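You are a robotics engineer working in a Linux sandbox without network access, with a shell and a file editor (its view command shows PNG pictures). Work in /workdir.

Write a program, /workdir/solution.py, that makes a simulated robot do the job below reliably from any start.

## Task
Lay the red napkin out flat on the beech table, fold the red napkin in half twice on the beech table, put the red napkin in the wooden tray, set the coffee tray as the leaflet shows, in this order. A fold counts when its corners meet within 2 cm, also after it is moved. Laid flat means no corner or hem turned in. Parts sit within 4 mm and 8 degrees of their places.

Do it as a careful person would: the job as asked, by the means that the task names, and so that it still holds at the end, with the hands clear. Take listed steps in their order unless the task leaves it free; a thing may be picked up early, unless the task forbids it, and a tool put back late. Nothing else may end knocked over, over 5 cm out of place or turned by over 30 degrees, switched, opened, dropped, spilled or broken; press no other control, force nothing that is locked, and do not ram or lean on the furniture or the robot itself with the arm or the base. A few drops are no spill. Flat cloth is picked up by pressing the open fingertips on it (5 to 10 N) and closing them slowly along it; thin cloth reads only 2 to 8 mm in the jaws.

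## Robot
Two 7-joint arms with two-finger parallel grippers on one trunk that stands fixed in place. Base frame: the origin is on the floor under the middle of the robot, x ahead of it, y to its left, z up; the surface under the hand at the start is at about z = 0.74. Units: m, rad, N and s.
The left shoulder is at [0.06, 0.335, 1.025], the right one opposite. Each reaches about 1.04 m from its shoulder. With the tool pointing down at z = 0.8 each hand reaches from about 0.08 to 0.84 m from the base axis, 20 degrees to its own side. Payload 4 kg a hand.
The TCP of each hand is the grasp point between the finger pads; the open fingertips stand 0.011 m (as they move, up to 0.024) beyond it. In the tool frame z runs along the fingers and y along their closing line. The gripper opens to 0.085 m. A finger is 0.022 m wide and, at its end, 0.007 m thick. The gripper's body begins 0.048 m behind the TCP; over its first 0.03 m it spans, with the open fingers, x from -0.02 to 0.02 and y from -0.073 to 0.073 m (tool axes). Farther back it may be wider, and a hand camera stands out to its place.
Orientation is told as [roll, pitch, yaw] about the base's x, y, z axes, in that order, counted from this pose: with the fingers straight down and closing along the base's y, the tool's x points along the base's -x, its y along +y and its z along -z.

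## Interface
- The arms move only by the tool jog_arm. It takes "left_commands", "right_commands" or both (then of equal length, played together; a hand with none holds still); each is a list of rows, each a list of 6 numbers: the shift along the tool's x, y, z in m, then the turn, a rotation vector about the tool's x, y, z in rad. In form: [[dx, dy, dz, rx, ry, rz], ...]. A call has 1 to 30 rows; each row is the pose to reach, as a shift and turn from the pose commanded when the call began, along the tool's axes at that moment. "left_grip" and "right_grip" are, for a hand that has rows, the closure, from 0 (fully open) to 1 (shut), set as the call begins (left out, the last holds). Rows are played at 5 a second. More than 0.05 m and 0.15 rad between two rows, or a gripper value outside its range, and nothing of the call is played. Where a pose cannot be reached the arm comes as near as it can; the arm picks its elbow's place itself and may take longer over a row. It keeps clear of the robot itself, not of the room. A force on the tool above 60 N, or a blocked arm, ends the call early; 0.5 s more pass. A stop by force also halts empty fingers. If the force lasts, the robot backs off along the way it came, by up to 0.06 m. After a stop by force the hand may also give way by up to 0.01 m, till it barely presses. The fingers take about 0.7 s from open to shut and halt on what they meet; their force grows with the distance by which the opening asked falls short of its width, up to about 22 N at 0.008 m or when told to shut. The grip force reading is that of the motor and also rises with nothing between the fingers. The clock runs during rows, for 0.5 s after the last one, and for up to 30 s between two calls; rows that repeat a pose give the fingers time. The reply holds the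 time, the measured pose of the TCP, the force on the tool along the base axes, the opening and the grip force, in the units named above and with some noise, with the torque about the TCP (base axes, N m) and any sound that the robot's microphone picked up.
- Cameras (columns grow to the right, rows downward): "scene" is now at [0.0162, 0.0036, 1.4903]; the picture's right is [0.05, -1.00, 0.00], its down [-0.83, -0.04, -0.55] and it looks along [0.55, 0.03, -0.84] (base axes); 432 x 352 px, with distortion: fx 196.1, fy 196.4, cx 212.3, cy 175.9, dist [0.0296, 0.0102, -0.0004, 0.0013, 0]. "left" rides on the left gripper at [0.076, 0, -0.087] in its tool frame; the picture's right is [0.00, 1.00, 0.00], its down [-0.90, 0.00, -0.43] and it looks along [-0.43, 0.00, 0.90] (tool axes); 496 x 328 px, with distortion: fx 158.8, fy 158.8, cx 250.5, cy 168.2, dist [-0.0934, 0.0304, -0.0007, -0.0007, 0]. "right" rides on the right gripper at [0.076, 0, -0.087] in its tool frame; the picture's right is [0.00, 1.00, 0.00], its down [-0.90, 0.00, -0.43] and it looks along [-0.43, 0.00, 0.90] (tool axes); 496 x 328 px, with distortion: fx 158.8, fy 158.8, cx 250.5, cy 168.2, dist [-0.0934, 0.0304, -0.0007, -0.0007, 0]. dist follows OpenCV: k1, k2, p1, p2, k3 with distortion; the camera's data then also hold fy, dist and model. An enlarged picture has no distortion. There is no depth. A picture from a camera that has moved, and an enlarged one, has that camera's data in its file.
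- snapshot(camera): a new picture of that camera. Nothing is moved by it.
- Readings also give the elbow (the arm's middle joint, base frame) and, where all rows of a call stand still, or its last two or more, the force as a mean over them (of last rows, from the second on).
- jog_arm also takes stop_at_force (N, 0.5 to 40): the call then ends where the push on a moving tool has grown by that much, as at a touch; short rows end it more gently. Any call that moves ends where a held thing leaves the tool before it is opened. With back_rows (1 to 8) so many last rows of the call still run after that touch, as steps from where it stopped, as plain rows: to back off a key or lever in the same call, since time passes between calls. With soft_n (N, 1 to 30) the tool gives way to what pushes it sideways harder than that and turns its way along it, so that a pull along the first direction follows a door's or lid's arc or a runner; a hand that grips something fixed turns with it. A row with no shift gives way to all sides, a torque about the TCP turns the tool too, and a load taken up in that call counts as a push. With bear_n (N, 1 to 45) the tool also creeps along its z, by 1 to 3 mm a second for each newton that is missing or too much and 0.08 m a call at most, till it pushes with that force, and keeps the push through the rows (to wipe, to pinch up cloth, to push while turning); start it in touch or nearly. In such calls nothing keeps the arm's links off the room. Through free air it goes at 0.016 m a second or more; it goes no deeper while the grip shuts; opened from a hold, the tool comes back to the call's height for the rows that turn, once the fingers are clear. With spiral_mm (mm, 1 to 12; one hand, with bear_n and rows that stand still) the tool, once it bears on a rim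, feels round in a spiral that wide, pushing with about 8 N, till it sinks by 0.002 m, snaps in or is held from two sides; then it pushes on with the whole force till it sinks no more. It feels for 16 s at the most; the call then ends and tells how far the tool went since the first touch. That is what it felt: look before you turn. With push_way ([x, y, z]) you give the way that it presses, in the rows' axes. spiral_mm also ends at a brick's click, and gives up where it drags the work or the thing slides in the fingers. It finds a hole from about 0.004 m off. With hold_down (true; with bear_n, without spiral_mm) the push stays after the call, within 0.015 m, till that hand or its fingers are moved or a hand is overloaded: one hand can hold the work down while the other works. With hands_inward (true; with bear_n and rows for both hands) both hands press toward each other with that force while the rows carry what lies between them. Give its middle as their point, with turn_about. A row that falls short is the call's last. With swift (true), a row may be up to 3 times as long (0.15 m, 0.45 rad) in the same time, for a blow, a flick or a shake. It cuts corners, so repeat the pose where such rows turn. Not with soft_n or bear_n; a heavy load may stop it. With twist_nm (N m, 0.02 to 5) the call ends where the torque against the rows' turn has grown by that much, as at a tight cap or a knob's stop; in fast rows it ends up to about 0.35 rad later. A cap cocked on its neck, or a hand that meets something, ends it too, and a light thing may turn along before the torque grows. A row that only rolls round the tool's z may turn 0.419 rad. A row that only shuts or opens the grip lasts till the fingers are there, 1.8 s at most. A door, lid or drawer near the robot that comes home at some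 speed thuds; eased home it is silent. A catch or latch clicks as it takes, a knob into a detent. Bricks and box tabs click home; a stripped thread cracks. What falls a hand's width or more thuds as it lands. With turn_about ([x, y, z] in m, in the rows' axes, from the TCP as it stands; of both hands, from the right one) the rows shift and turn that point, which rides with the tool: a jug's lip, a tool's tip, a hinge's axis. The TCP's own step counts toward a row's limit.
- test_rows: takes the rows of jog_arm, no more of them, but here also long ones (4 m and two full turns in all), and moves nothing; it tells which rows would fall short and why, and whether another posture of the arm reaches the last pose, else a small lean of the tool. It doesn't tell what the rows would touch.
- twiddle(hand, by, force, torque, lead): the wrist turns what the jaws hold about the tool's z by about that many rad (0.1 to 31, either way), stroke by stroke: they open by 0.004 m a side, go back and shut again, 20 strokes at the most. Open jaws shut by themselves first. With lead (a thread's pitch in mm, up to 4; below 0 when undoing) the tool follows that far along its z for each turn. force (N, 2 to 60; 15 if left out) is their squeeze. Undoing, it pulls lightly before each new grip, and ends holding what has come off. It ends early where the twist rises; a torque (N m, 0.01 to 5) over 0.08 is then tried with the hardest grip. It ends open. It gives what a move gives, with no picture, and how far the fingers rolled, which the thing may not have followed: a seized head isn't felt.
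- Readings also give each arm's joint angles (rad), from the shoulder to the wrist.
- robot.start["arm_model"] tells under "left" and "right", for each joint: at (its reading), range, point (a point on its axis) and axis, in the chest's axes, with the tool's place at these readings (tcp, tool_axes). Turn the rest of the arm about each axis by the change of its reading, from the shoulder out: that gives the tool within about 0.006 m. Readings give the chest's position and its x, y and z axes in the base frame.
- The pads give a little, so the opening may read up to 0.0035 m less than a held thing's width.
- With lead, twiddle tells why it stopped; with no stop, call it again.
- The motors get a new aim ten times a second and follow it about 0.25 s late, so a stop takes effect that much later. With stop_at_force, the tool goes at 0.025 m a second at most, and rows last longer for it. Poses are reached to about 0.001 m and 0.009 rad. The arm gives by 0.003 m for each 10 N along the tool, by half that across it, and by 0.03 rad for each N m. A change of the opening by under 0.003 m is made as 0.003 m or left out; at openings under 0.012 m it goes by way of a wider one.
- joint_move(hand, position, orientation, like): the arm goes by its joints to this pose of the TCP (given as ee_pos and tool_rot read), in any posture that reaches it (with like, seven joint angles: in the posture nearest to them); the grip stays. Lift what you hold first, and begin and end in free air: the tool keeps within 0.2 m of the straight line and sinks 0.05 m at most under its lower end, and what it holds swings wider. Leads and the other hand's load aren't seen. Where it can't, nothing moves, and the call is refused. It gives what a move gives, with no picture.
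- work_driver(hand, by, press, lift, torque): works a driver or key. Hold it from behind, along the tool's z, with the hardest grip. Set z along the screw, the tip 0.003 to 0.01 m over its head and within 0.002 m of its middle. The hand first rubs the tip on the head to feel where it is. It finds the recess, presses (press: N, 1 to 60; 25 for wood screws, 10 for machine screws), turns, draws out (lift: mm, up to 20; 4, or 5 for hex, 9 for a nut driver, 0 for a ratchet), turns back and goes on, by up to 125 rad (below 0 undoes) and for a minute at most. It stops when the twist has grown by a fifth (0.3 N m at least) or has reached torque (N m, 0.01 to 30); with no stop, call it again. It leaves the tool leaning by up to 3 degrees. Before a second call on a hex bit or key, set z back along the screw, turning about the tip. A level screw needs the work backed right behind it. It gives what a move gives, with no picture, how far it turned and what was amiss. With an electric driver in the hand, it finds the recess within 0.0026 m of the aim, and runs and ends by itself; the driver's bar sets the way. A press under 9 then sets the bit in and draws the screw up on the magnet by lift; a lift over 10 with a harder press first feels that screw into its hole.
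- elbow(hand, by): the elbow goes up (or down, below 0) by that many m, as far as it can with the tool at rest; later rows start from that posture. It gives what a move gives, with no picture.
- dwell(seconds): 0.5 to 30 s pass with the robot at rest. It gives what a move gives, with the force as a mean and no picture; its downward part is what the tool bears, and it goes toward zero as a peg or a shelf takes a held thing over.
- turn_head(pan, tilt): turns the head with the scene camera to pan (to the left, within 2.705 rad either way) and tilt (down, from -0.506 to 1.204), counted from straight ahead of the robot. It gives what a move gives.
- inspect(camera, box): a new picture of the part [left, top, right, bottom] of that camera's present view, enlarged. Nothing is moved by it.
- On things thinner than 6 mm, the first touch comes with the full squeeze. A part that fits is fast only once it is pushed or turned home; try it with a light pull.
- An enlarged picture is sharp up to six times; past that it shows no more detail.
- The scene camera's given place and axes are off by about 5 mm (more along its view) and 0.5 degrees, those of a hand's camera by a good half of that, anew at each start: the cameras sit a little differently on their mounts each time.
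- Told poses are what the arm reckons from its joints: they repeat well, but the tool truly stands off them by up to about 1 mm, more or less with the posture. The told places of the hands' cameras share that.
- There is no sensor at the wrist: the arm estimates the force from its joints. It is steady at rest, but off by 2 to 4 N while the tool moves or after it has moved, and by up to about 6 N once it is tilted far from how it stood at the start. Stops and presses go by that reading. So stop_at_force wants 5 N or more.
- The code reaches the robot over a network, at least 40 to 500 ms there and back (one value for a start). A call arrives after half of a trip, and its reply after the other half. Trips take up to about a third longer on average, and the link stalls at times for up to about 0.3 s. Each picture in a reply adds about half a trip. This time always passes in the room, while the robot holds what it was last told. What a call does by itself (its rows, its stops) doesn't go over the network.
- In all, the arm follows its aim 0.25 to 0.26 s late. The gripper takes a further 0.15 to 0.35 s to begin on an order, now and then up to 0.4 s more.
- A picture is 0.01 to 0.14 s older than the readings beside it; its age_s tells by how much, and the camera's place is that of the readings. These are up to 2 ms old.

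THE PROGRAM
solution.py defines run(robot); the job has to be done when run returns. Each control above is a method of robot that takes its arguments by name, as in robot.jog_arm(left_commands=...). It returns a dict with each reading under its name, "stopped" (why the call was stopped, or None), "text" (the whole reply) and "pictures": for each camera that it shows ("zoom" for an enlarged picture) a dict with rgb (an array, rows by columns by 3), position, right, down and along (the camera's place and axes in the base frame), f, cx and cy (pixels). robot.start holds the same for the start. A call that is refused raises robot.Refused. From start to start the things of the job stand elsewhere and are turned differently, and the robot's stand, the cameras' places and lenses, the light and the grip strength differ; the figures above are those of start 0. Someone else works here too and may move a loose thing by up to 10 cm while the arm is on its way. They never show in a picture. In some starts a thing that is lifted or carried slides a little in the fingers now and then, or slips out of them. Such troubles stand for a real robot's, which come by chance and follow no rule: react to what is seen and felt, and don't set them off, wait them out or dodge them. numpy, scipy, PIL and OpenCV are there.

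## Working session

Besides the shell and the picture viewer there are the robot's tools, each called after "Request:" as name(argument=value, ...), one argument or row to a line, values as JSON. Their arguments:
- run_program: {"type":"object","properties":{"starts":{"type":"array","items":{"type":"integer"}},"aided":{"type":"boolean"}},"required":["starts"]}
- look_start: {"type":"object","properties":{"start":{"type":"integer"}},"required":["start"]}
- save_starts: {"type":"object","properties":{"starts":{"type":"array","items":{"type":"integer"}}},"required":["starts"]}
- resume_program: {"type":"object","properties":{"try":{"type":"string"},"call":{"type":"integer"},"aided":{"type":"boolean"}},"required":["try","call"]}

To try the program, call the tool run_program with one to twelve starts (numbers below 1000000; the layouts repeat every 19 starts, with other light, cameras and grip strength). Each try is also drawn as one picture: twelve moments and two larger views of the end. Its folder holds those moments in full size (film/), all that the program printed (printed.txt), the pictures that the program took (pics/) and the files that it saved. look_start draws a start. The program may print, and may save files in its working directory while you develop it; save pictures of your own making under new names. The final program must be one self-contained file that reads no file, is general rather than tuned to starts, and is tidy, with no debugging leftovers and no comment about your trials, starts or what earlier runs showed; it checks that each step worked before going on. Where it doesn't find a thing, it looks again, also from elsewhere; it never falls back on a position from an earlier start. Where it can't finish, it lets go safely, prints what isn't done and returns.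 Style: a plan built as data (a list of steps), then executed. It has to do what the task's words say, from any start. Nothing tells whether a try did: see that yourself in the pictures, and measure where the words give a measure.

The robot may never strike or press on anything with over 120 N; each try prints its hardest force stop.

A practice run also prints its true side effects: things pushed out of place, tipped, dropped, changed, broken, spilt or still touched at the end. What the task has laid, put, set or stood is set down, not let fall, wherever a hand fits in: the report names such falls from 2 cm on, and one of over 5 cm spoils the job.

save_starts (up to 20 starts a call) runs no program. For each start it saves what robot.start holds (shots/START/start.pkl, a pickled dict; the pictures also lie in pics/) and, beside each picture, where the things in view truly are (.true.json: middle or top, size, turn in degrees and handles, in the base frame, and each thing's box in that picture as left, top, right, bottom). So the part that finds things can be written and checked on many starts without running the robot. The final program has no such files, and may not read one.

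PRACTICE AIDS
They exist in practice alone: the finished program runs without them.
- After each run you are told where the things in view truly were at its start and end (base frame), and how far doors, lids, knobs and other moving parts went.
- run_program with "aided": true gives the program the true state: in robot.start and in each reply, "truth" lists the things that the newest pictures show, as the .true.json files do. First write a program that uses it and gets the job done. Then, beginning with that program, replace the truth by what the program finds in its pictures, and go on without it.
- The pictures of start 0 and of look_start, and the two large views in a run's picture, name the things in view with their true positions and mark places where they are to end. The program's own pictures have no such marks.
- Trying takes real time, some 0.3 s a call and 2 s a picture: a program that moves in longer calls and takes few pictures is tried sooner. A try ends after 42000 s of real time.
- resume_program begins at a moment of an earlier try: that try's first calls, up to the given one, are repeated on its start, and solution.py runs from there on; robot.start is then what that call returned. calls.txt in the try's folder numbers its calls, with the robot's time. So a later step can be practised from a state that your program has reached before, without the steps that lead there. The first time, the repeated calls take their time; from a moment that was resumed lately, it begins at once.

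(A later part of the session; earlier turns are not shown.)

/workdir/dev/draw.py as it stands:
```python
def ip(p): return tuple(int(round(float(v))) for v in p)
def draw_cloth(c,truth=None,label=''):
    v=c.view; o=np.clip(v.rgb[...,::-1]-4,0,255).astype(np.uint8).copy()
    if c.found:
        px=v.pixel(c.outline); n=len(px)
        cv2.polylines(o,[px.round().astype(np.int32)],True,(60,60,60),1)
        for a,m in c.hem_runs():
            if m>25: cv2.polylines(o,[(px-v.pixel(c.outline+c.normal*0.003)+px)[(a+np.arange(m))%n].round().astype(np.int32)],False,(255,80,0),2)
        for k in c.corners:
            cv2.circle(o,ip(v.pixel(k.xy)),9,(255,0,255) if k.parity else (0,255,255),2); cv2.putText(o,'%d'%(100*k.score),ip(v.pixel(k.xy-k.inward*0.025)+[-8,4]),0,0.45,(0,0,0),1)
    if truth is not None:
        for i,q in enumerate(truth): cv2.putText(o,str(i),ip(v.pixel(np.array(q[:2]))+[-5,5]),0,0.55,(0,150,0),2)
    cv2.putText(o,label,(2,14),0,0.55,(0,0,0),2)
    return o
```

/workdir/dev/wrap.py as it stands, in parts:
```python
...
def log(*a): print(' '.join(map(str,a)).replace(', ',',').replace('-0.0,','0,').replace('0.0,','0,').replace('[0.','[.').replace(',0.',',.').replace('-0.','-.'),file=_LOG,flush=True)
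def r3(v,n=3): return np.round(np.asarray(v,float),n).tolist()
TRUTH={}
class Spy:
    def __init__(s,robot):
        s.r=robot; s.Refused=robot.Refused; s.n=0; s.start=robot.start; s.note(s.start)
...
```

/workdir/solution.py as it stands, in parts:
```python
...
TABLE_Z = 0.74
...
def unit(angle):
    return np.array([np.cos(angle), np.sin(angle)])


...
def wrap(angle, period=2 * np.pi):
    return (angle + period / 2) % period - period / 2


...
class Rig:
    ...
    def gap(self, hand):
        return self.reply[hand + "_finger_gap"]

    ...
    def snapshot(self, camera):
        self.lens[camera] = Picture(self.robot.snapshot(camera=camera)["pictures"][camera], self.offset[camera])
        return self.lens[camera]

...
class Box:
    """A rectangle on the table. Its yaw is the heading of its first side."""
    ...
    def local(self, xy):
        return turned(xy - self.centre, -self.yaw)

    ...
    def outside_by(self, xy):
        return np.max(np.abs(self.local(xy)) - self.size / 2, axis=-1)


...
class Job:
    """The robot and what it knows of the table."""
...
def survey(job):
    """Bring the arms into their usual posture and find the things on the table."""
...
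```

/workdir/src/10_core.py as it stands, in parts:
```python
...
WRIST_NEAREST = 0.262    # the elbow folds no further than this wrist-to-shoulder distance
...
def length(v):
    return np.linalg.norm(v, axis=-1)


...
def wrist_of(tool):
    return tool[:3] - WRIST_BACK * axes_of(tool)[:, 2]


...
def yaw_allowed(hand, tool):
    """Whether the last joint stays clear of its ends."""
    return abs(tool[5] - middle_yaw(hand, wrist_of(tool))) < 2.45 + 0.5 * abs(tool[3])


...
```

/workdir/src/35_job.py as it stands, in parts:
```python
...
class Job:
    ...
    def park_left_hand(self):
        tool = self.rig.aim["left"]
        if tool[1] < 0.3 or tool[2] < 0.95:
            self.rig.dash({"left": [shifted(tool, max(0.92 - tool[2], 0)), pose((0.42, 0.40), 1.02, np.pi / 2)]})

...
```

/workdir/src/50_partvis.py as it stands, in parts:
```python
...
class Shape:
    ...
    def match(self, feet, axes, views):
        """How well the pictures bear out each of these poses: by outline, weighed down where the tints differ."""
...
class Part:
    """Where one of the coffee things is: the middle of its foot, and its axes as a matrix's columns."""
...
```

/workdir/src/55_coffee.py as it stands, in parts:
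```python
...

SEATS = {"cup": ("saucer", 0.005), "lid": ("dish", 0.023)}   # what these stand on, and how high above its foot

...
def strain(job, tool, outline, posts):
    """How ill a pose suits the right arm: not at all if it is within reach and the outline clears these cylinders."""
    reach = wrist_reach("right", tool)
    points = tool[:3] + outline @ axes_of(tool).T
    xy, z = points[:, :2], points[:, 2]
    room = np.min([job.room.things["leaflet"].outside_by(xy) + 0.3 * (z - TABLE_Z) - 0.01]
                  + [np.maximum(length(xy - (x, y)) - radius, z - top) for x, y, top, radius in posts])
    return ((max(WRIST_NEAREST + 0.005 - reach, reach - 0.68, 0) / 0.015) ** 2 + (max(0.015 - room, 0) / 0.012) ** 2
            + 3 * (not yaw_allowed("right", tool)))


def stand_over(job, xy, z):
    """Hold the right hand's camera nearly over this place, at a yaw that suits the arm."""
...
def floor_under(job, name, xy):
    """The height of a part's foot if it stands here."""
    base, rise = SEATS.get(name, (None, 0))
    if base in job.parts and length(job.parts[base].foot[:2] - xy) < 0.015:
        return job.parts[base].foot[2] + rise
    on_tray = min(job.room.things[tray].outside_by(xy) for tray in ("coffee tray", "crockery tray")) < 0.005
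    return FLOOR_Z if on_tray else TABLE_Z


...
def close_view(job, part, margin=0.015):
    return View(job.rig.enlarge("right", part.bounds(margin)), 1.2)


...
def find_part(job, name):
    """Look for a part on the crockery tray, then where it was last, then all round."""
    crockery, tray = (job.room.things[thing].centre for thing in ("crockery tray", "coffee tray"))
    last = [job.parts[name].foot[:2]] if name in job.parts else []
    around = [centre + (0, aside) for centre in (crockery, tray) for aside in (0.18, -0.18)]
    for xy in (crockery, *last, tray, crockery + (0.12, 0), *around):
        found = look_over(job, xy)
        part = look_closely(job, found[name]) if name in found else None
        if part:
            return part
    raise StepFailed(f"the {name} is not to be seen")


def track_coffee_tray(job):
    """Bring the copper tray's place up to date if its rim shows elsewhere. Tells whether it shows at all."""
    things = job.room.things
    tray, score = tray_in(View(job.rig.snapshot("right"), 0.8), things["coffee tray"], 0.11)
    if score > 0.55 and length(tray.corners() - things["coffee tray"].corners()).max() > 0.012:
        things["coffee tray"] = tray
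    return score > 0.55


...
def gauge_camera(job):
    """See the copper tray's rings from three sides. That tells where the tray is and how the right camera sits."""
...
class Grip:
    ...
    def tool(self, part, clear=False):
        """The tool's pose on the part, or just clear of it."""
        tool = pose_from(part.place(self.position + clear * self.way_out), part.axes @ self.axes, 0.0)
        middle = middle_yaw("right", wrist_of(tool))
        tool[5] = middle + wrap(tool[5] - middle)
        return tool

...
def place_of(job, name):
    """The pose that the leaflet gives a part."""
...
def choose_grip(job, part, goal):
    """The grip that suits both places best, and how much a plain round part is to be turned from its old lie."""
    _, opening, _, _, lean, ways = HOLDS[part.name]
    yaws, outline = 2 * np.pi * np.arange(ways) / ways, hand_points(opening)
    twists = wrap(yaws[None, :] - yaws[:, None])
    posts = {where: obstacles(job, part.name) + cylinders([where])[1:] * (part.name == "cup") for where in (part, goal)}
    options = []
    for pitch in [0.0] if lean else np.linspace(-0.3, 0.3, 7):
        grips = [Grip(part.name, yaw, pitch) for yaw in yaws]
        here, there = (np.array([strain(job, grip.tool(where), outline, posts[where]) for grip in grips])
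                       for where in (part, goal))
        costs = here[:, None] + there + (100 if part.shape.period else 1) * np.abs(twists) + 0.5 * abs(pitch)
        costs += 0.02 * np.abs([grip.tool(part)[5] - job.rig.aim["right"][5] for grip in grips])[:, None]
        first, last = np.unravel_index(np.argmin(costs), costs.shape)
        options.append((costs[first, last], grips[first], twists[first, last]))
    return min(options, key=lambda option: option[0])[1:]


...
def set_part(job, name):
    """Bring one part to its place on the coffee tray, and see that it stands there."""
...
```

```bash
cd /workdir; python3 - <<'EOF'
p='/workdir/src/55_coffee.py'; s=open(p).read()
s=s.replace('''    room = np.min([job.room.things["leaflet"].outside_by(xy) + 0.3 * (z - TABLE_Z) - 0.01]
''','''    things = job.room.things
    room = np.min([things["leaflet"].outside_by(xy) + 0.3 * (z - TABLE_Z) - 0.01]
                  + [np.maximum(np.abs(things[tray].outside_by(xy)), z - FLOOR_Z) for tray in PART_TRAYS]
''')
s=s.replace('''for tray in ("coffee tray", "crockery tray")) < 0.005''','''for tray in PART_TRAYS) < 0.005''')
s=s.replace('''    crockery, tray = (job.room.things[thing].centre for thing in ("crockery tray", "coffee tray"))''','''    crockery, tray = (job.room.things[tray].centre for tray in PART_TRAYS)''')
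s=s.replace('''SEATS = {''','''PART_TRAYS = ("crockery tray", "coffee tray")
SEATS = {''',1)
s=s.replace('''np.abs([grip.tool(part)[5] - job.rig.aim["right"][5] for grip in grips])''','''np.abs([grip.tool(part)[5] + 1.0 for grip in grips])''')
open(p,'w').write(s)
EOF
python3 dev/tg.py | cut -c1-230 | head -10
cat > dev/wrapc.py <<'EOF'

# ---- coffee logging
FULL={'saucer':'coffee saucer','cup':'guest cup','tumbler':'small water tumbler','dish':'brass sweet dish','lid':'domed dish lid','bottle':'lemon cologne bottle'}
def true_foot(k):
    t=TRUTH.get(FULL[k])
    if not t: return None
    y=np.radians(t['yaw']); return np.r_[t['centre'][:2]-0.010*unit(y)*(k=="cup"),t['foot_top_z'][0]],y,t['tilt']
def vs_truth(p):
    t=true_foot(p.name); o='%s sc%.2f tilt%.0f'%(p.name,p.score,np.degrees(p.tilt))
    if t is None: return o+' at %s turn %.0f'%(r3(p.foot,4),np.degrees(p.turn))
    return o+' err%s turn%+.0f Ttilt%s'%(r3(1000*(p.foot-t[0]),1),np.degrees(wrap(p.turn-t[1])),t[2])
def true_tray():
    t=TRUTH.get('copper coffee tray'); return t and Box(t['centre'][:2],np.radians(t['yaw']),(0.25,0.15))
_QUIET=[0]
def _wrap(name,after):
    f=globals()[name]
    def g(*a,**k):
        o=f(*a,**k); after(o,*a); return o
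    globals()[name]=g
_fitted=Part.fitted
def fitted(self,views,reach,free=2):
    o=_fitted(self,views,reach,free)
    if reach!=0.002: log('  fit',len(views),free,vs_truth(o))
    return o
Part.fitted=fitted
_marks=Part.with_marks_found
def marks(self,views):
    o=_marks(self,views); log('  marks %.2f'%getattr(self,'mark_score',-1),vs_truth(o)); return o
Part.with_marks_found=marks
_wrap('look_over',lambda o,job,xy: log('OVER',r3(xy),[vs_truth(p) for p in o.values()]))
_wrap('look_closely',lambda o,job,r: log('CLOSE',r.name,o and vs_truth(o),o and 'goal off %s'%r3(1000*(o.foot-place_of(job,r.name).foot),1)))
_wrap('choose_grip',lambda o,job,p,g: log('GRIP',p.name,'yaw',round(np.degrees(o[0].yaw)),'pitch',r3(o[0].pitch),'twist',r3(o[1])))
_wrap('pick_up',lambda o,job,p,g: log('PICK',p.name,o,job.rig.gap('right')))
def _tray(job):
    b=job.room.things['coffee tray']; t=true_tray(); return t and (r3(1000*(b.centre-t.centre),1),round(np.degrees(b.yaw-t.yaw),1))
_wrap('gauge_camera',lambda o,job: log('GAUGE',r3(1000*job.rig.camera_error['right'],1),_tray(job)))
_wrap('track_coffee_tray',lambda o,job: log('TRACK',o,_tray(job)))
_wrap('ring_in',lambda o,P,xy,r,reach: log('  ring',r,None if o is None else r3(1000*(o-xy),1)))
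def _sight(o,job,name):
    p=job.parts[name]; log('SIGHT',name,o,_tray(job)); 
    if IN_HAND:
        v=close_view(job,p); log('  inhand expected',vs_truth(p),'score there %.2f'%p.shape.match(p.foot[None],p.axes[None],[v])[0]); p.fitted([v],0.003,5)
_wrap('sight_place',_sight)
IN_HAND=True
def verdict():
    t=true_tray()
    for k in FULL:
        f=true_foot(k)
        if f and t:
            ring=RINGS[SEATS.get(k,(k,))[0]][0]
            print(k,r3(1000*(t.local(f[0][:2])-ring),1),f[0][2],round(np.degrees(wrap(f[1]-t.yaw))),f[2],end='; ')
EOF
cat > dev/ec.py <<'EOF'
SPREADS=5
def run(robot):
    job=Job(Spy(robot))
    try:
        survey(job); job.park_left_hand(); gauge_camera(job)
        for name in ("saucer","cup","tumbler","dish","lid","bottle"):
            log('=====',name); set_part(job,name)
    except StepFailed as e: print(e); log(e)
    except Exception: log(_tb.format_exc()); print(_tb.format_exc()[-300:])
    stand_over(job,job.room.things['coffee tray'].centre,0.98); job.rig.snapshot('right'); verdict()
EOF
cat > dev/mk.sh <<'EOF'
#!/bin/bash
# mk.sh experiment.py
cd /workdir; cat src/[1-8]*.py dev/wrap.py dev/wrapc.py dev/draw.py "$1" > solution.py; python3 -m py_compile solution.py && python3 -m pyflakes solution.py 2>/dev/null | grep -v redefinition | head
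EOF
dev/mk.sh dev/ec.py
```

```text
 0 sau  -18> -34 p 0.0 c0.0 0.1 h90 | cup  -56> -71 p 0.0 c0.0 0.0 h90 | tum  -42> -58 p 0.0 c0.0 0.0 h50 | dis -115>-132 p-0.2 c0.2 0.1 h100 | lid -138>-154 p-0.1 c0.0 0.0 h80 | bot -146>-162 p-0.2 c0.0 0.0 h90 2
 1 sau  -26> -42 p 0.0 c0.0 0.0 h90 | cup  -56> -71 p 0.0 c0.0 0.0 h90 | tum  -42> -58 p 0.0 c0.0 0.0 h50 | dis -115>-132 p-0.2 c0.2 0.1 h100 | lid -138>-154 p-0.1 c0.0 0.0 h80 | bot -146>-162 p-0.2 c0.0 0.0 h90 2
 2 sau -138>-150 p 0.0 c0.1 0.0 h90 | cup  -56> -67 p 0.1 c0.0 0.0 h90 | tum  -42> -54 p 0.0 c0.0 0.0 h50 | dis  -86> -97 p 0.0 c0.0 0.0 h90 | lid  -63> -75 p 0.0 c0.0 0.0 h30 | bot  -56> -68 p 0.1 c0.0 0.0 h90 2
 3 sau -153>-163 p 0.0 c0.0 0.0 h90 | cup  -39>-118 p 0.0 c0.0 0.0 h90 | tum  -42> -52 p 0.0 c0.0 0.0 h50 | dis  -86> -95 p 0.0 c0.0 0.0 h90 | lid  -63> -73 p 0.0 c0.0 0.0 h30 | bot  -55> -66 p 0.0 c0.0 0.0 h90 2
 4 sau  -26> -37 p 0.0 c0.0 0.0 h90 | cup  -56>-239 p-0.1 c0.0 0.0 IK h90 | tum  -42> -53 p 0.0 c0.0 0.0 h50 | dis  -86> -96 p 0.0 c0.0 0.0 h90 | lid  -63> -74 p 0.0 c0.0 0.0 h30 | bot  -48> -59 p 0.2 c0.0 0.0 h90 2
 5 sau  -18> -30 p 0.0 c0.0 0.1 h90 | cup -127>-240 p 0.0 c0.0 0.0 IK h90 | tum  -42> -54 p 0.0 c0.0 0.0 h50 | dis  -86> -97 p 0.0 c0.0 0.0 h90 | lid  -55>-165 p 0.0 c0.0 0.0 h80 | bot  -56> -68 p 0.0 c0.0 0.0 h90 1
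 6 sau   12>   4 p 0.0 c0.1 0.2 h90 | cup  -55> -64 p 0.0 c0.0 0.0 h90 | tum  -42> -50 p 0.0 c0.0 0.0 h50 | dis -108>-116 p-0.2 c0.0 0.2 h90 | lid  -63> -71 p 0.1 c0.0 0.0 h30 | bot  -33> -41 p 0.2 c0.0 0.0 h90 2
 7 sau   50>  36 p 0.0 c0.2 0.0 h90 | cup  -44>-122 p 0.0 c0.0 0.0 h90 | tum  -42> -56 p 0.0 c0.0 0.0 h50 | dis -115>-129 p-0.2 c0.2 0.2 h90 | lid -138>-152 p-0.1 c0.0 0.0 h70 | bot -146>-160 p-0.2 c0.0 0.0 h90 2
 8 sau -146>-158 p 0.0 c0.0 0.0 h90 | cup -113>-240 p-0.1 c0.0 0.0 IK h90 | tum  -42> -54 p 0.0 c0.0 0.0 h50 | dis  -86> -97 p 0.0 c0.0 0.0 h90 | lid  -63> -75 p 0.0 c0.0 0.0 h30 | bot  -48> -60 p 0.1 c0.0 0.0 h90 1
 9 sau -131>-140 p 0.0 c0.0 0.0 h90 | cup  -43>-117 p 0.0 c0.0 0.0 h90 | tum  -42> -51 p 0.0 c0.0 0.0 h50 | dis  -78> -87 p 0.1 c0.0 0.2 h90 | lid  -63> -72 p 0.0 c0.0 0.0 h30 | bot  -40> -50 p 0.2 c0.0 0.0 h90 2
```

```bash
cd /workdir; python3 - <<'EOF'
p='/workdir/src/55_coffee.py'; s=open(p).read()
s=s.replace('''    return ((max(WRIST_NEAREST + 0.005 - reach, reach - 0.68, 0) / 0.015) ** 2 + (max(0.015 - room, 0) / 0.012) ** 2
            + 3 * (not yaw_allowed("right", tool)))''','''    beyond = max(WRIST_NEAREST + 0.005 - reach, reach - 0.68, 0.28 - length(wrist_of(tool)[:2]), 0)
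    return (beyond / 0.015) ** 2 + (max(0.015 - room, 0) / 0.012) ** 2 + 3 * (not yaw_allowed("right", tool))''')
open(p,'w').write(s)
EOF
python3 dev/tg.py | cut -c1-42; dev/mk.sh dev/ec.py
```

```text
 0 sau  -18> -34 p 0.0 c0.0 0.1 h90 | cup 
 1 sau  -26> -42 p 0.0 c0.0 0.0 h90 | cup 
 2 sau -138>-150 p 0.0 c0.1 0.0 h90 | cup 
 3 sau -153>-163 p 0.0 c0.0 0.0 h90 | cup 
 4 sau  -26> -37 p 0.0 c0.0 0.0 h90 | cup 
 5 sau  -18> -30 p 0.0 c0.0 0.1 h90 | cup 
 6 sau   12>   4 p 0.0 c0.1 0.2 h90 | cup 
 7 sau   12>  -2 p 0.0 c0.1 0.2 h90 | cup 
 8 sau -146>-158 p 0.0 c0.0 0.0 h90 | cup 
 9 sau -131>-140 p 0.0 c0.0 0.0 h90 | cup 
10 sau -138>-150 p 0.0 c0.0 0.0 h90 | cup 
11 sau -175>-179 p 0.0 c0.1 0.0 tw7 h120 |
12 sau -138>-151 p 0.0 c0.0 0.0 h90 | cup 
13 sau  -18> -29 p 0.0 c0.0 0.1 h90 | cup 
14 sau  -23> -31 p 0.0 c0.0 0.0 h90 | cup 
15 sau -138>-150 p 0.0 c0.1 0.0 h90 | cup 
16 sau   -5>-188 p 0.0 c0.0 0.0 IK h90 | c
17 sau -175>-188 p 0.0 c0.1 0.0 IK h90 | c
18 sau   12>  -2 p 0.0 c0.1 0.2 h90 | cup 
```

Request:
run_program(
  starts=[95,97,98,99,100,102,103,104,105,106,109,111],
  aided=true,
)

```text
start 95: the program ran to its end; ended at 208 s after 179 calls; force stops 0; side effects: none; picture: runs/015_start95/film.png
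truly, at the start (base frame, m): red napkin middle [0.348, 0.021, 0.762], its own corners [[0.337, 0.018, 0.741], [0.433, 0.04, 0.741], [0.354, 0.007, 0.788], [0.227, 0.003, 0.741]], 21% lying open; beech table top [0.6, 0.03, 0.74], turned -90.0 degrees; wooden tray inside top [0.395, 0.237, 0.745], turned -120.0 degrees; copper coffee tray middle [0.305, -0.269, 0.745], turned -94.0 degrees; coffee saucer middle [0.54, -0.227, 0.754], turned -78.0 degrees; small water tumbler middle [0.441, -0.218, 0.78], turned -78.0 degrees; brass sweet dish middle [0.462, -0.298, 0.757], turned -78.0 degrees; lemon cologne bottle middle [0.493, -0.353, 0.784], turned -78.0 degrees; guest cup middle [0.577, -0.352, 0.772], turned -78.0 degrees; domed dish lid middle [0.486, -0.414, 0.767], turned -78.0 degrees; crockery tray middle [0.52, -0.305, 0.744], turned -78.0 degrees; coffee tray leaflet middle [0.74, -0.052, 0.873], turned -82.0 degrees; wooden tray middle [0.395, 0.237, 0.754], turned -120.0 degrees
truly, at the end (base frame, m): red napkin middle [0.348, 0.021, 0.762], its own corners [[0.337, 0.018, 0.741], [0.433, 0.04, 0.741], [0.354, 0.007, 0.788], [0.227, 0.003, 0.741]], 21% lying open; beech table top [0.6, 0.03, 0.74], turned -90.0 degrees; wooden tray inside top [0.395, 0.237, 0.745], turned -120.0 degrees; copper coffee tray middle [0.305, -0.269, 0.745], turned -94.0 degrees; coffee saucer middle [0.308, -0.205, 0.754], turned -93.0 degrees; small water tumbler middle [0.339, -0.314, 0.78], turned -94.0 degrees; brass sweet dish middle [0.274, -0.352, 0.757], turned -95.0 degrees; lemon cologne bottle middle [0.26, -0.281, 0.784], turned -11.0 degrees; guest cup middle [0.309, -0.215, 0.777], turned -94.0 degrees; domed dish lid middle [0.275, -0.352, 0.788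], turned -96.0 degrees; crockery tray middle [0.52, -0.305, 0.744], turned -78.0 degrees; wooden tray middle [0.395, 0.237, 0.754], turned -120.0 degrees
saucer [-0.1, -1.5] 0.744 1 0; cup [-0.1, 0.2] 0.749 0 0; tumbler [0.5, 1.1] 0.744 0 0; dish [-1.0, -1.1] 0.744 -1 0; lid [-1.1, -0.1] 0.765 -2 0; bottle [-0.9, -0.1] 0.744 83 0;

start 97: the program ran to its end; ended at 311 s after 264 calls; force stops 0; side effects: none; picture: runs/015_start97/film.png
truly, at the start (base frame, m): red napkin middle [0.491, -0.089, 0.761], its own corners [[0.479, -0.089, 0.74], [0.573, -0.099, 0.746], [0.446, -0.112, 0.765], [0.361, -0.079, 0.741]], 21% lying open; beech table top [0.6, -0.07, 0.74], turned -90.0 degrees; wooden tray inside top [0.385, 0.294, 0.745], turned -91.0 degrees; copper coffee tray middle [0.302, -0.441, 0.745], turned -90.0 degrees; coffee saucer middle [0.54, -0.327, 0.754], turned -78.0 degrees; small water tumbler middle [0.441, -0.319, 0.78], turned -78.0 degrees; brass sweet dish middle [0.462, -0.398, 0.757], turned -78.0 degrees; lemon cologne bottle middle [0.493, -0.453, 0.784], turned -78.0 degrees; guest cup middle [0.577, -0.452, 0.772], turned -78.0 degrees; domed dish lid middle [0.486, -0.515, 0.767], turned -78.0 degrees; crockery tray middle [0.52, -0.405, 0.744], turned -78.0 degrees; coffee tray leaflet middle [0.657, -0.023, 0.873], turned -86.0 degrees; wooden tray middle [0.385, 0.294, 0.754], turned -91.0 degrees
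truly, at the end (base frame, m): red napkin middle [0.491, -0.089, 0.761], its own corners [[0.479, -0.089, 0.74], [0.573, -0.099, 0.746], [0.446, -0.112, 0.765], [0.361, -0.079, 0.741]], 21% lying open; beech table top [0.6, -0.07, 0.74], turned -90.0 degrees; wooden tray inside top [0.385, 0.294, 0.745], turned -91.0 degrees; copper coffee tray middle [0.302, -0.441, 0.745], turned -90.0 degrees; coffee saucer middle [0.303, -0.377, 0.754], turned -87.0 degrees; small water tumbler middle [0.339, -0.483, 0.78], turned -91.0 degrees; guest cup middle [0.304, -0.388, 0.777], turned -85.0 degrees; domed dish lid middle [0.277, -0.527, 0.788], turned -88.0 degrees; wooden tray middle [0.385, 0.294, 0.754], turned -91.0 degrees; crockery tray middle [0.52, -0.405, 0.744], turned -78.0 degrees
the bottle is not to be seen
saucer [0.0, 1.0] 0.744 3 0; cup [1.0, 1.1] 0.749 5 0; tumbler [-0.0, 1.0] 0.744 -1 0; dish [0.0, 0.0] 0.744 0 0; lid [0.0, -1.0] 0.765 2 0; bottle [-79.0, 410.0] 0.065 5 90;

start 98: the program ran to its end; ended at 269 s after 196 calls; force stops 0; side effects: none; picture: runs/015_start98/film.png
truly, at the start (base frame, m): red napkin middle [0.48, -0.033, 0.764], its own corners [[0.466, -0.039, 0.741], [0.576, -0.016, 0.742], [0.507, -0.066, 0.787], [0.37, -0.054, 0.741]], 20% lying open; beech table top [0.65, -0.02, 0.74], turned -90.0 degrees; wooden tray inside top [0.512, 0.258, 0.745], turned -89.0 degrees; copper coffee tray middle [0.359, -0.357, 0.745], turned -88.0 degrees; coffee saucer middle [0.59, -0.277, 0.754], turned -78.0 degrees; small water tumbler middle [0.491, -0.269, 0.78], turned -78.0 degrees; brass sweet dish middle [0.512, -0.348, 0.757], turned -78.0 degrees; lemon cologne bottle middle [0.543, -0.403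, 0.784], turned -78.0 degrees; guest cup middle [0.666, -0.424, 0.772], turned -9.0 degrees; domed dish lid middle [0.536, -0.465, 0.767], turned -78.0 degrees; wooden tray middle [0.512, 0.258, 0.754], turned -89.0 degrees; coffee tray leaflet middle [0.766, 0.015, 0.873], turned -86.0 degrees; crockery tray middle [0.57, -0.355, 0.744], turned -78.0 degrees
truly, at the end (base frame, m): red napkin middle [0.48, -0.033, 0.764], its own corners [[0.466, -0.039, 0.741], [0.576, -0.016, 0.742], [0.507, -0.066, 0.787], [0.37, -0.054, 0.741]], 20% lying open; beech table top [0.65, -0.02, 0.74], turned -90.0 degrees; wooden tray inside top [0.512, 0.258, 0.745], turned -89.0 degrees; copper coffee tray middle [0.359, -0.357, 0.745], turned -88.0 degrees; coffee saucer middle [0.357, -0.291, 0.754], turned -88.0 degrees; small water tumbler middle [0.395, -0.398, 0.78], turned -89.0 degrees; brass sweet dish middle [0.337, -0.443, 0.757], turned -88.0 degrees; lemon cologne bottle middle [0.315, -0.373, 0.784], turned -95.0 degrees; guest cup middle [0.357, -0.301, 0.777], turned -86.0 degrees; domed dish lid middle [0.337, -0.442, 0.788], turned -89.0 degrees; crockery tray middle [0.57, -0.355, 0.744], turned -78.0 degrees; wooden tray middle [0.512, 0.258, 0.754], turned -89.0 degrees
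saucer [-2.0, 0.3] 0.744 0 0; cup [-2.0, -0.4] 0.749 2 0; tumbler [0.2, -1.5] 0.744 -1 0; dish [-0.8, -1.0] 0.744 0 0; lid [-1.8, -1.0] 0.765 -1 0; bottle [-1.5, -0.5] 0.744 -7 0;

start 99: the program ran to its end; ended at 352 s after 254 calls; force stops 0; side effects: none; picture: runs/015_start99/film.png
truly, at the start (base frame, m): red napkin middle [0.393, -0.076, 0.765], its own corners [[0.376, -0.076, 0.741], [0.478, -0.062, 0.741], [0.379, -0.099, 0.75], [0.279, -0.066, 0.741]], 17% lying open; beech table top [0.6, -0.07, 0.74], turned -90.0 degrees; wooden tray inside top [0.425, 0.191, 0.745], turned -62.0 degrees; copper coffee tray middle [0.308, -0.382, 0.745], turned -89.0 degrees; coffee saucer middle [0.54, -0.327, 0.754], turned -78.0 degrees; small water tumbler middle [0.441, -0.318, 0.78], turned -78.0 degrees; brass sweet dish middle [0.462, -0.398, 0.757], turned -78.0 degrees; lemon cologne bottle middle [0.493, -0.453, 0.784], turned -78.0 degrees; guest cup middle [0.586, -0.476, 0.772], turned 94.0 degrees; domed dish lid middle [0.486, -0.514, 0.767], turned -78.0 degrees; wooden tray middle [0.425, 0.191, 0.754], turned -62.0 degrees; coffee tray leaflet middle [0.74, -0.042, 0.873], turned -83.0 degrees; crockery tray middle [0.52, -0.405, 0.744], turned -78.0 degrees
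truly, at the end (base frame, m): red napkin middle [0.393, -0.076, 0.765], its own corners [[0.376, -0.076, 0.741], [0.478, -0.062, 0.741], [0.379, -0.099, 0.75], [0.279, -0.066, 0.741]], 17% lying open; beech table top [0.6, -0.07, 0.74], turned -90.0 degrees; wooden tray inside top [0.425, 0.191, 0.745], turned -62.0 degrees; copper coffee tray middle [0.308, -0.381, 0.745], turned -89.0 degrees; coffee saucer middle [0.307, -0.317, 0.754], turned -89.0 degrees; small water tumbler middle [0.345, -0.423, 0.78], turned -89.0 degrees; brass sweet dish middle [0.285, -0.468, 0.757], turned -88.0 degrees; lemon cologne bottle middle [0.265, -0.398, 0.784], turned -114.0 degrees; guest cup middle [0.307, -0.328, 0.777], turned -89.0 degrees; domed dish lid middle [0.286, -0.468, 0.788], turned -88.0 degrees; crockery tray middle [0.52, -0.405, 0.744], turned -78.0 degrees; wooden tray middle [0.425, 0.191, 0.754], turned -62.0 degrees
the bottle would not stand at its place
saucer [-0.0, 0.1] 0.744 0 0; cup [1.0, -0.1] 0.749 0 0; tumbler [0.6, 0.3] 0.744 0 0; dish [0.6, -0.5] 0.744 1 0; lid [0.6, 0.5] 0.765 1 0; bottle [0.2, 0.7] 0.744 -25 0;

start 100: the program ran to its end; ended at 370 s after 217 calls; force stops 0; side effects: none; picture: runs/015_start100/film.png
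truly, at the start (base frame, m): red napkin middle [0.34, -0.109, 0.754], its own corners [[0.338, -0.097, 0.741], [0.453, -0.119, 0.748], [0.37, -0.1, 0.79], [0.215, -0.046, 0.741]], 24% lying open; beech table top [0.6, -0.12, 0.74], turned -90.0 degrees; wooden tray inside top [0.387, 0.171, 0.745], turned -62.0 degrees; copper coffee tray middle [0.32, -0.45, 0.745], turned -90.0 degrees; coffee saucer middle [0.54, -0.377, 0.754], turned -78.0 degrees; small water tumbler middle [0.441, -0.369, 0.78], turned -78.0 degrees; brass sweet dish middle [0.462, -0.448, 0.757], turned -78.0 degrees; lemon cologne bottle middle [0.493, -0.503, 0.784], turned -78.0 degrees; guest cup middle [0.605, -0.595, 0.768], turned 23.0 degrees; domed dish lid middle [0.589, -0.488, 0.767], turned 20.0 degrees; wooden tray middle [0.387, 0.171, 0.754], turned -62.0 degrees; crockery tray middle [0.52, -0.455, 0.744], turned -78.0 degrees; coffee tray leaflet middle [0.735, -0.21, 0.873], turned -82.0 degrees
truly, at the end (base frame, m): red napkin middle [0.34, -0.109, 0.754], its own corners [[0.338, -0.097, 0.741], [0.453, -0.119, 0.748], [0.37, -0.1, 0.79], [0.215, -0.046, 0.741]], 24% lying open; beech table top [0.6, -0.12, 0.74], turned -90.0 degrees; wooden tray inside top [0.387, 0.171, 0.745], turned -62.0 degrees; copper coffee tray middle [0.32, -0.45, 0.745], turned -90.0 degrees; coffee saucer middle [0.32, -0.386, 0.754], turned -90.0 degrees; small water tumbler middle [0.356, -0.491, 0.78], turned -90.0 degrees; brass sweet dish middle [0.296, -0.536, 0.757], turned -91.0 degrees; lemon cologne bottle middle [0.276, -0.466, 0.784], turned -127.0 degrees; guest cup middle [0.322, -0.396, 0.777], turned -89.0 degrees; domed dish lid middle [0.297, -0.537, 0.788],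 turned 8.0 degrees; crockery tray middle [0.52, -0.455, 0.744], turned -78.0 degrees; wooden tray middle [0.387, 0.171, 0.754], turned -62.0 degrees
saucer [0.0, 0.0] 0.744 0 0; cup [0.0, 1.8] 0.749 1 0; tumbler [-1.0, -0.0] 0.744 0 0; dish [0.0, -0.0] 0.744 -1 0; lid [1.0, 1.0] 0.765 98 0; bottle [0.0, 0.0] 0.744 -37 0;

start 102: the program ran to its end; ended at 245 s after 160 calls; force stops 0; side effects: none; picture: runs/015_start102/film.png
truly, at the start (base frame, m): red napkin middle [0.459, 0.06, 0.762], its own corners [[0.443, 0.043, 0.741], [0.549, 0.063, 0.741], [0.384, 0.028, 0.769], [0.36, 0.055, 0.741]], 18% lying open; beech table top [0.6, 0.03, 0.74], turned -90.0 degrees; wooden tray inside top [0.449, 0.246, 0.745], turned -78.0 degrees; copper coffee tray middle [0.302, -0.292, 0.745], turned -92.0 degrees; coffee saucer middle [0.54, -0.227, 0.754], turned -78.0 degrees; small water tumbler middle [0.441, -0.219, 0.78], turned -78.0 degrees; brass sweet dish middle [0.462, -0.298, 0.757], turned -78.0 degrees; lemon cologne bottle middle [0.493, -0.353, 0.784], turned -78.0 degrees; guest cup middle [0.606, -0.333, 0.772], turned -14.0 degrees; domed dish lid middle [0.486, -0.415, 0.767], turned -78.0 degrees; wooden tray middle [0.449, 0.246, 0.754], turned -78.0 degrees; crockery tray middle [0.52, -0.305, 0.744], turned -78.0 degrees; coffee tray leaflet middle [0.722, 0.027, 0.873], turned -94.0 degrees
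truly, at the end (base frame, m): red napkin middle [0.459, 0.06, 0.762], its own corners [[0.443, 0.043, 0.741], [0.549, 0.063, 0.741], [0.384, 0.028, 0.769], [0.36, 0.055, 0.741]], 18% lying open; beech table top [0.6, 0.03, 0.74], turned -90.0 degrees; wooden tray inside top [0.449, 0.246, 0.745], turned -78.0 degrees; copper coffee tray middle [0.302, -0.292, 0.745], turned -92.0 degrees; coffee saucer middle [0.305, -0.228, 0.754], turned -92.0 degrees; small water tumbler middle [0.337, -0.335, 0.78], turned -92.0 degrees; brass sweet dish middle [0.276, -0.377, 0.757], turned -91.0 degrees; lemon cologne bottle middle [0.258, -0.306, 0.784], turned -7.0 degrees; guest cup middle [0.306, -0.238, 0.777], turned -91.0 degrees; domed dish lid middle [0.276, -0.377, 0.788], turned -93.0 degrees; crockery tray middle [0.52, -0.305, 0.744], turned -78.0 degrees; wooden tray middle [0.449, 0.246, 0.754], turned -78.0 degrees; coffee tray leaflet middle [0.722, 0.027, 0.873], turned -94.0 degrees
saucer [-0.1, 0.8] 0.744 0 0; cup [-0.1, 1.9] 0.749 1 0; tumbler [-0.2, 0.5] 0.744 0 0; dish [-0.1, 1.0] 0.744 1 0; lid [-0.1, 1.0] 0.765 -1 0; bottle [-0.5, 0.5] 0.744 85 0;

start 103: the program ran to its end; ended at 76 s after 60 calls; force stops 0; side effects: none; picture: runs/015_start103/film.png
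truly, at the start (base frame, m): red napkin middle [0.432, -0.078, 0.761], its own corners [[0.413, -0.092, 0.741], [0.522, -0.097, 0.742], [0.389, -0.096, 0.765], [0.337, -0.049, 0.741]], 18% lying open; beech table top [0.6, -0.07, 0.74], turned -90.0 degrees; wooden tray inside top [0.44, 0.253, 0.745], turned -85.0 degrees; copper coffee tray middle [0.292, -0.434, 0.745], turned -90.0 degrees; coffee saucer middle [0.54, -0.327, 0.754], turned -78.0 degrees; small water tumbler middle [0.441, -0.319, 0.78], turned -78.0 degrees; brass sweet dish middle [0.462, -0.398, 0.757], turned -78.0 degrees; lemon cologne bottle middle [0.493, -0.453, 0.784], turned -78.0 degrees; guest cup middle [0.622, -0.474, 0.776], turned 37.0 degrees; domed dish lid middle [0.486, -0.515, 0.767], turned -78.0 degrees; crockery tray middle [0.52, -0.405, 0.744], turned -78.0 degrees; wooden tray middle [0.44, 0.253, 0.754], turned -85.0 degrees; coffee tray leaflet middle [0.743, -0.138, 0.873], turned -102.0 degrees
truly, at the end (base frame, m): red napkin middle [0.432, -0.078, 0.761], its own corners [[0.413, -0.092, 0.741], [0.522, -0.097, 0.742], [0.389, -0.096, 0.765], [0.337, -0.049, 0.741]], 18% lying open; beech table top [0.6, -0.07, 0.74], turned -90.0 degrees; wooden tray inside top [0.44, 0.253, 0.745], turned -85.0 degrees; copper coffee tray middle [0.292, -0.434, 0.745], turned -90.0 degrees; coffee saucer middle [0.292, -0.369, 0.754], turned -96.0 degrees; small water tumbler middle [0.441, -0.319, 0.78], turned -78.0 degrees; brass sweet dish middle [0.462, -0.398, 0.757], turned -78.0 degrees; lemon cologne bottle middle [0.493, -0.453, 0.784], turned -78.0 degrees; guest cup middle [0.616, -0.461, 0.765], turned 26.0 degrees; domed dish lid middle [0.486, -0.515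, 0.767], turned -78.0 degrees; wooden tray middle [0.44, 0.253, 0.754], turned -85.0 degrees; crockery tray middle [0.52, -0.405, 0.744], turned -78.0 degrees
the cup is not to be seen
saucer [-1.0, 0.0] 0.744 -6 0; cup [95.4, 315.0] 0.718 116 86; tumbler [-157.0, 113.0] 0.744 12 0; dish [-122.0, 194.0] 0.744 12 0; lid [-5.0, 218.0] 0.744 12 0; bottle [3.0, 245.0] 0.744 12 0;

start 104: the program ran to its end; ended at 196 s after 162 calls; force stops 0; side effects: none; picture: runs/015_start104/film.png
truly, at the start (base frame, m): red napkin middle [0.361, -0.025, 0.759], its own corners [[0.367, -0.006, 0.741], [0.458, -0.035, 0.741], [0.347, -0.081, 0.755], [0.223, -0.006, 0.741]], 22% lying open; beech table top [0.6, 0.03, 0.74], turned -90.0 degrees; wooden tray inside top [0.412, 0.296, 0.745], turned -55.0 degrees; copper coffee tray middle [0.307, -0.33, 0.745], turned -87.0 degrees; coffee saucer middle [0.54, -0.227, 0.754], turned -78.0 degrees; small water tumbler middle [0.441, -0.219, 0.78], turned -78.0 degrees; brass sweet dish middle [0.462, -0.298, 0.757], turned -78.0 degrees; lemon cologne bottle middle [0.493, -0.353, 0.784], turned -78.0 degrees; guest cup middle [0.701, -0.339, 0.768], turned -13.0 degrees; domed dish lid middle [0.486, -0.415, 0.767], turned -78.0 degrees; coffee tray leaflet middle [0.738, 0.02, 0.873], turned -94.0 degrees; crockery tray middle [0.52, -0.305, 0.744], turned -78.0 degrees; wooden tray middle [0.412, 0.296, 0.754], turned -55.0 degrees
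truly, at the end (base frame, m): red napkin middle [0.361, -0.025, 0.759], its own corners [[0.367, -0.006, 0.741], [0.458, -0.035, 0.741], [0.347, -0.081, 0.755], [0.223, -0.006, 0.741]], 22% lying open; beech table top [0.6, 0.03, 0.74], turned -90.0 degrees; wooden tray inside top [0.412, 0.296, 0.745], turned -55.0 degrees; copper coffee tray middle [0.307, -0.33, 0.745], turned -87.0 degrees; coffee saucer middle [0.304, -0.265, 0.754], turned -88.0 degrees; small water tumbler middle [0.346, -0.37, 0.78], turned -87.0 degrees; brass sweet dish middle [0.289, -0.417, 0.757], turned -86.0 degrees; lemon cologne bottle middle [0.265, -0.348, 0.784], turned -89.0 degrees; guest cup middle [0.305, -0.275, 0.777], turned -86.0 degrees; domed dish lid middle [0.289, -0.417, 0.788], turned -86.0 degrees; crockery tray middle [0.52, -0.305, 0.744], turned -78.0 degrees; wooden tray middle [0.412, 0.296, 0.754], turned -55.0 degrees
saucer [-1.1, 0.4] 0.744 -1 0; cup [-1.0, 0.7] 0.749 1 0; tumbler [-0.0, 0.9] 0.744 0 0; dish [-0.1, 1.5] 0.744 1 0; lid [-0.1, 1.5] 0.765 1 0; bottle [-0.2, 1.1] 0.744 -2 0;

start 105: the program ran to its end; ended at 293 s after 209 calls; force stops 0; side effects: none; picture: runs/015_start105/film.png
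truly, at the start (base frame, m): red napkin middle [0.419, -0.043, 0.756], its own corners [[0.399, -0.043, 0.74], [0.508, -0.057, 0.741], [0.383, -0.073, 0.745], [0.303, 0.003, 0.741]], 22% lying open; beech table top [0.6, -0.07, 0.74], turned -90.0 degrees; wooden tray inside top [0.471, 0.196, 0.745], turned -92.0 degrees; copper coffee tray middle [0.301, -0.406, 0.745], turned -90.0 degrees; coffee saucer middle [0.54, -0.327, 0.754], turned -78.0 degrees; small water tumbler middle [0.441, -0.319, 0.78], turned -78.0 degrees; brass sweet dish middle [0.462, -0.398, 0.757], turned -78.0 degrees; lemon cologne bottle middle [0.493, -0.453, 0.784], turned -78.0 degrees; guest cup middle [0.592, -0.465, 0.772], turned 113.0 degrees; domed dish lid middle [0.486, -0.515, 0.767], turned -78.0 degrees; wooden tray middle [0.471, 0.196, 0.754], turned -92.0 degrees; crockery tray middle [0.52, -0.405, 0.744], turned -78.0 degrees; coffee tray leaflet middle [0.752, -0.107, 0.873], turned -96.0 degrees
truly, at the end (base frame, m): red napkin middle [0.419, -0.043, 0.756], its own corners [[0.399, -0.043, 0.74], [0.508, -0.057, 0.741], [0.383, -0.073, 0.745], [0.303, 0.003, 0.741]], 22% lying open; beech table top [0.6, -0.07, 0.74], turned -90.0 degrees; wooden tray inside top [0.471, 0.196, 0.745], turned -92.0 degrees; copper coffee tray middle [0.301, -0.406, 0.745], turned -90.0 degrees; coffee saucer middle [0.301, -0.341, 0.754], turned -90.0 degrees; small water tumbler middle [0.336, -0.448, 0.78], turned -91.0 degrees; brass sweet dish middle [0.276, -0.492, 0.757], turned -90.0 degrees; lemon cologne bottle middle [0.257, -0.423, 0.784], turned 90.0 degrees; guest cup middle [0.301, -0.352, 0.777], turned -88.0 degrees; domed dish lid middle [0.276, -0.493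, 0.788], turned -90.0 degrees; crockery tray middle [0.52, -0.405, 0.744], turned -78.0 degrees; wooden tray middle [0.471, 0.196, 0.754], turned -92.0 degrees
the bottle would not stand at its place
saucer [-1.0, 0.0] 0.744 0 0; cup [0.0, -0.3] 0.749 2 0; tumbler [-0.0, -1.0] 0.744 -1 0; dish [-0.0, -1.0] 0.744 0 0; lid [1.0, -1.0] 0.765 0 0; bottle [1.0, 0.0] 0.744 -180 0;

start 106: the program ran to its end; ended at 313 s after 233 calls; force stops 0; side effects: none; picture: runs/015_start106/film.png
truly, at the start (base frame, m): red napkin middle [0.459, -0.019, 0.762], its own corners [[0.443, -0.025, 0.741], [0.546, -0.038, 0.741], [0.467, -0.051, 0.786], [0.35, 0.019, 0.741]], 18% lying open; beech table top [0.6, 0.03, 0.74], turned -90.0 degrees; wooden tray inside top [0.405, 0.384, 0.745], turned -89.0 degrees; copper coffee tray middle [0.302, -0.274, 0.745], turned -89.0 degrees; coffee saucer middle [0.54, -0.227, 0.754], turned -78.0 degrees; small water tumbler middle [0.441, -0.219, 0.78], turned -78.0 degrees; brass sweet dish middle [0.462, -0.298, 0.757], turned -78.0 degrees; lemon cologne bottle middle [0.493, -0.353, 0.784], turned -78.0 degrees; guest cup middle [0.609, -0.355, 0.772], turned 36.0 degrees; domed dish lid middle [0.486, -0.415, 0.767], turned -78.0 degrees; coffee tray leaflet middle [0.675, 0.103, 0.873], turned -94.0 degrees; crockery tray middle [0.52, -0.305, 0.744], turned -78.0 degrees; wooden tray middle [0.405, 0.384, 0.754], turned -89.0 degrees
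truly, at the end (base frame, m): red napkin middle [0.459, -0.019, 0.762], its own corners [[0.443, -0.025, 0.741], [0.546, -0.038, 0.741], [0.467, -0.051, 0.786], [0.35, 0.019, 0.741]], 18% lying open; beech table top [0.6, 0.03, 0.74], turned -90.0 degrees; wooden tray inside top [0.405, 0.384, 0.745], turned -89.0 degrees; copper coffee tray middle [0.302, -0.274, 0.745], turned -89.0 degrees; coffee saucer middle [0.3, -0.209, 0.754], turned -97.0 degrees; small water tumbler middle [0.339, -0.315, 0.78], turned -89.0 degrees; brass sweet dish middle [0.28, -0.36, 0.757], turned -90.0 degrees; lemon cologne bottle middle [0.258, -0.289, 0.784], turned 73.0 degrees; guest cup middle [0.301, -0.217, 0.777], turned -88.0 degrees; domed dish lid middle [0.281, -0.359, 0.788], turned -90.0 degrees; wooden tray middle [0.405, 0.384, 0.754], turned -89.0 degrees; crockery tray middle [0.52, -0.305, 0.744], turned -78.0 degrees
saucer [-1.0, -0.9] 0.744 -8 0; cup [-3.0, -0.2] 0.749 1 0; tumbler [-0.4, 0.3] 0.744 0 0; dish [-0.4, 0.5] 0.744 -1 0; lid [-1.4, 1.5] 0.765 -1 0; bottle [-1.8, -0.3] 0.744 162 0;

start 109: the program ran to its end; ended at 200 s after 178 calls; force stops 0; side effects: none; picture: runs/015_start109/film.png
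truly, at the start (base frame, m): red napkin middle [0.363, -0.114, 0.758], its own corners [[0.373, -0.104, 0.741], [0.487, -0.116, 0.742], [0.338, -0.164, 0.773], [0.219, -0.091, 0.741]], 27% lying open; beech table top [0.6, -0.07, 0.74], turned -90.0 degrees; wooden tray inside top [0.376, 0.291, 0.745], turned -103.0 degrees; copper coffee tray middle [0.303, -0.367, 0.745], turned -84.0 degrees; coffee saucer middle [0.543, -0.323, 0.754], turned -75.0 degrees; small water tumbler middle [0.443, -0.32, 0.78], turned -75.0 degrees; brass sweet dish middle [0.468, -0.398, 0.757], turned -75.0 degrees; lemon cologne bottle middle [0.502, -0.451, 0.784], turned -75.0 degrees; guest cup middle [0.618, -0.442, 0.772], turned -17.0 degrees; domed dish lid middle [0.498, -0.513, 0.767], turned -75.0 degrees; wooden tray middle [0.376, 0.291, 0.754], turned -103.0 degrees; crockery tray middle [0.526, -0.402, 0.744], turned -75.0 degrees; coffee tray leaflet middle [0.737, -0.135, 0.873], turned -81.0 degrees
truly, at the end (base frame, m): red napkin middle [0.363, -0.114, 0.758], its own corners [[0.373, -0.104, 0.741], [0.487, -0.116, 0.742], [0.338, -0.164, 0.773], [0.219, -0.091, 0.741]], 27% lying open; beech table top [0.6, -0.07, 0.74], turned -90.0 degrees; wooden tray inside top [0.376, 0.291, 0.745], turned -103.0 degrees; copper coffee tray middle [0.303, -0.367, 0.745], turned -84.0 degrees; coffee saucer middle [0.297, -0.304, 0.754], turned -84.0 degrees; small water tumbler middle [0.343, -0.406, 0.78], turned -84.0 degrees; brass sweet dish middle [0.287, -0.455, 0.757], turned -84.0 degrees; lemon cologne bottle middle [0.261, -0.388, 0.784], turned -102.0 degrees; guest cup middle [0.296, -0.315, 0.777], turned -85.0 degrees; domed dish lid middle [0.286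, -0.455, 0.788], turned -83.0 degrees; crockery tray middle [0.526, -0.402, 0.744], turned -75.0 degrees; wooden tray middle [0.376, 0.291, 0.754], turned -103.0 degrees
saucer [0.7, 0.6] 0.744 0 0; cup [1.6, -1.4] 0.749 -1 0; tumbler [1.0, -0.3] 0.744 0 0; dish [-0.2, -1.1] 0.744 0 0; lid [-0.3, -2.1] 0.765 1 0; bottle [0.5, 0.0] 0.744 -18 0;

start 111: the program ran to its end; ended at 51 s after 35 calls; force stops 0; side effects: none; picture: runs/015_start111/film.png
truly, at the start (base frame, m): red napkin middle [0.426, -0.048, 0.758], its own corners [[0.416, -0.039, 0.741], [0.531, -0.052, 0.742], [0.465, -0.033, 0.767], [0.311, 0.015, 0.742]], 25% lying open; beech table top [0.65, -0.02, 0.74], turned -90.0 degrees; wooden tray inside top [0.441, 0.217, 0.745], turned -104.0 degrees; copper coffee tray middle [0.342, -0.355, 0.745], turned -91.0 degrees; coffee saucer middle [0.564, -0.243, 0.757], turned 92.0 degrees; small water tumbler middle [0.491, -0.269, 0.78], turned -78.0 degrees; brass sweet dish middle [0.512, -0.348, 0.757], turned -78.0 degrees; lemon cologne bottle middle [0.543, -0.403, 0.784], turned -78.0 degrees; guest cup middle [0.627, -0.402, 0.772], turned -78.0 degrees; domed dish lid middle [0.536, -0.464, 0.767], turned -78.0 degrees; crockery tray middle [0.57, -0.355, 0.744], turned -78.0 degrees; wooden tray middle [0.441, 0.217, 0.754], turned -104.0 degrees
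truly, at the end (base frame, m): red napkin middle [0.426, -0.048, 0.758], its own corners [[0.416, -0.039, 0.741], [0.531, -0.052, 0.742], [0.465, -0.033, 0.767], [0.311, 0.015, 0.742]], 25% lying open; beech table top [0.65, -0.02, 0.74], turned -90.0 degrees; wooden tray inside top [0.441, 0.217, 0.745], turned -104.0 degrees; copper coffee tray middle [0.342, -0.355, 0.745], turned -91.0 degrees; coffee saucer middle [0.564, -0.243, 0.757], turned 92.0 degrees; small water tumbler middle [0.491, -0.269, 0.78], turned -78.0 degrees; brass sweet dish middle [0.512, -0.348, 0.757], turned -78.0 degrees; lemon cologne bottle middle [0.543, -0.403, 0.784], turned -78.0 degrees; guest cup middle [0.627, -0.402, 0.772], turned -78.0 degrees; domed dish lid middle [0.536, -0.464, 0.767], turned -78.0 degrees; crockery tray middle [0.57, -0.355, 0.744], turned -78.0 degrees; wooden tray middle [0.441, 0.217, 0.754], turned -104.0 degrees
the rings on the coffee tray are not to be seen
saucer [-51.9, 220.0] 0.741 -177 7; cup [96.3, 283.5] 0.744 13 0; tumbler [-130.6, 111.5] 0.744 13 0; dish [-96.0, 193.9] 0.744 13 0; lid [19.6, 219.9] 0.744 13 0; bottle [28.5, 245.8] 0.744 13 0;
```

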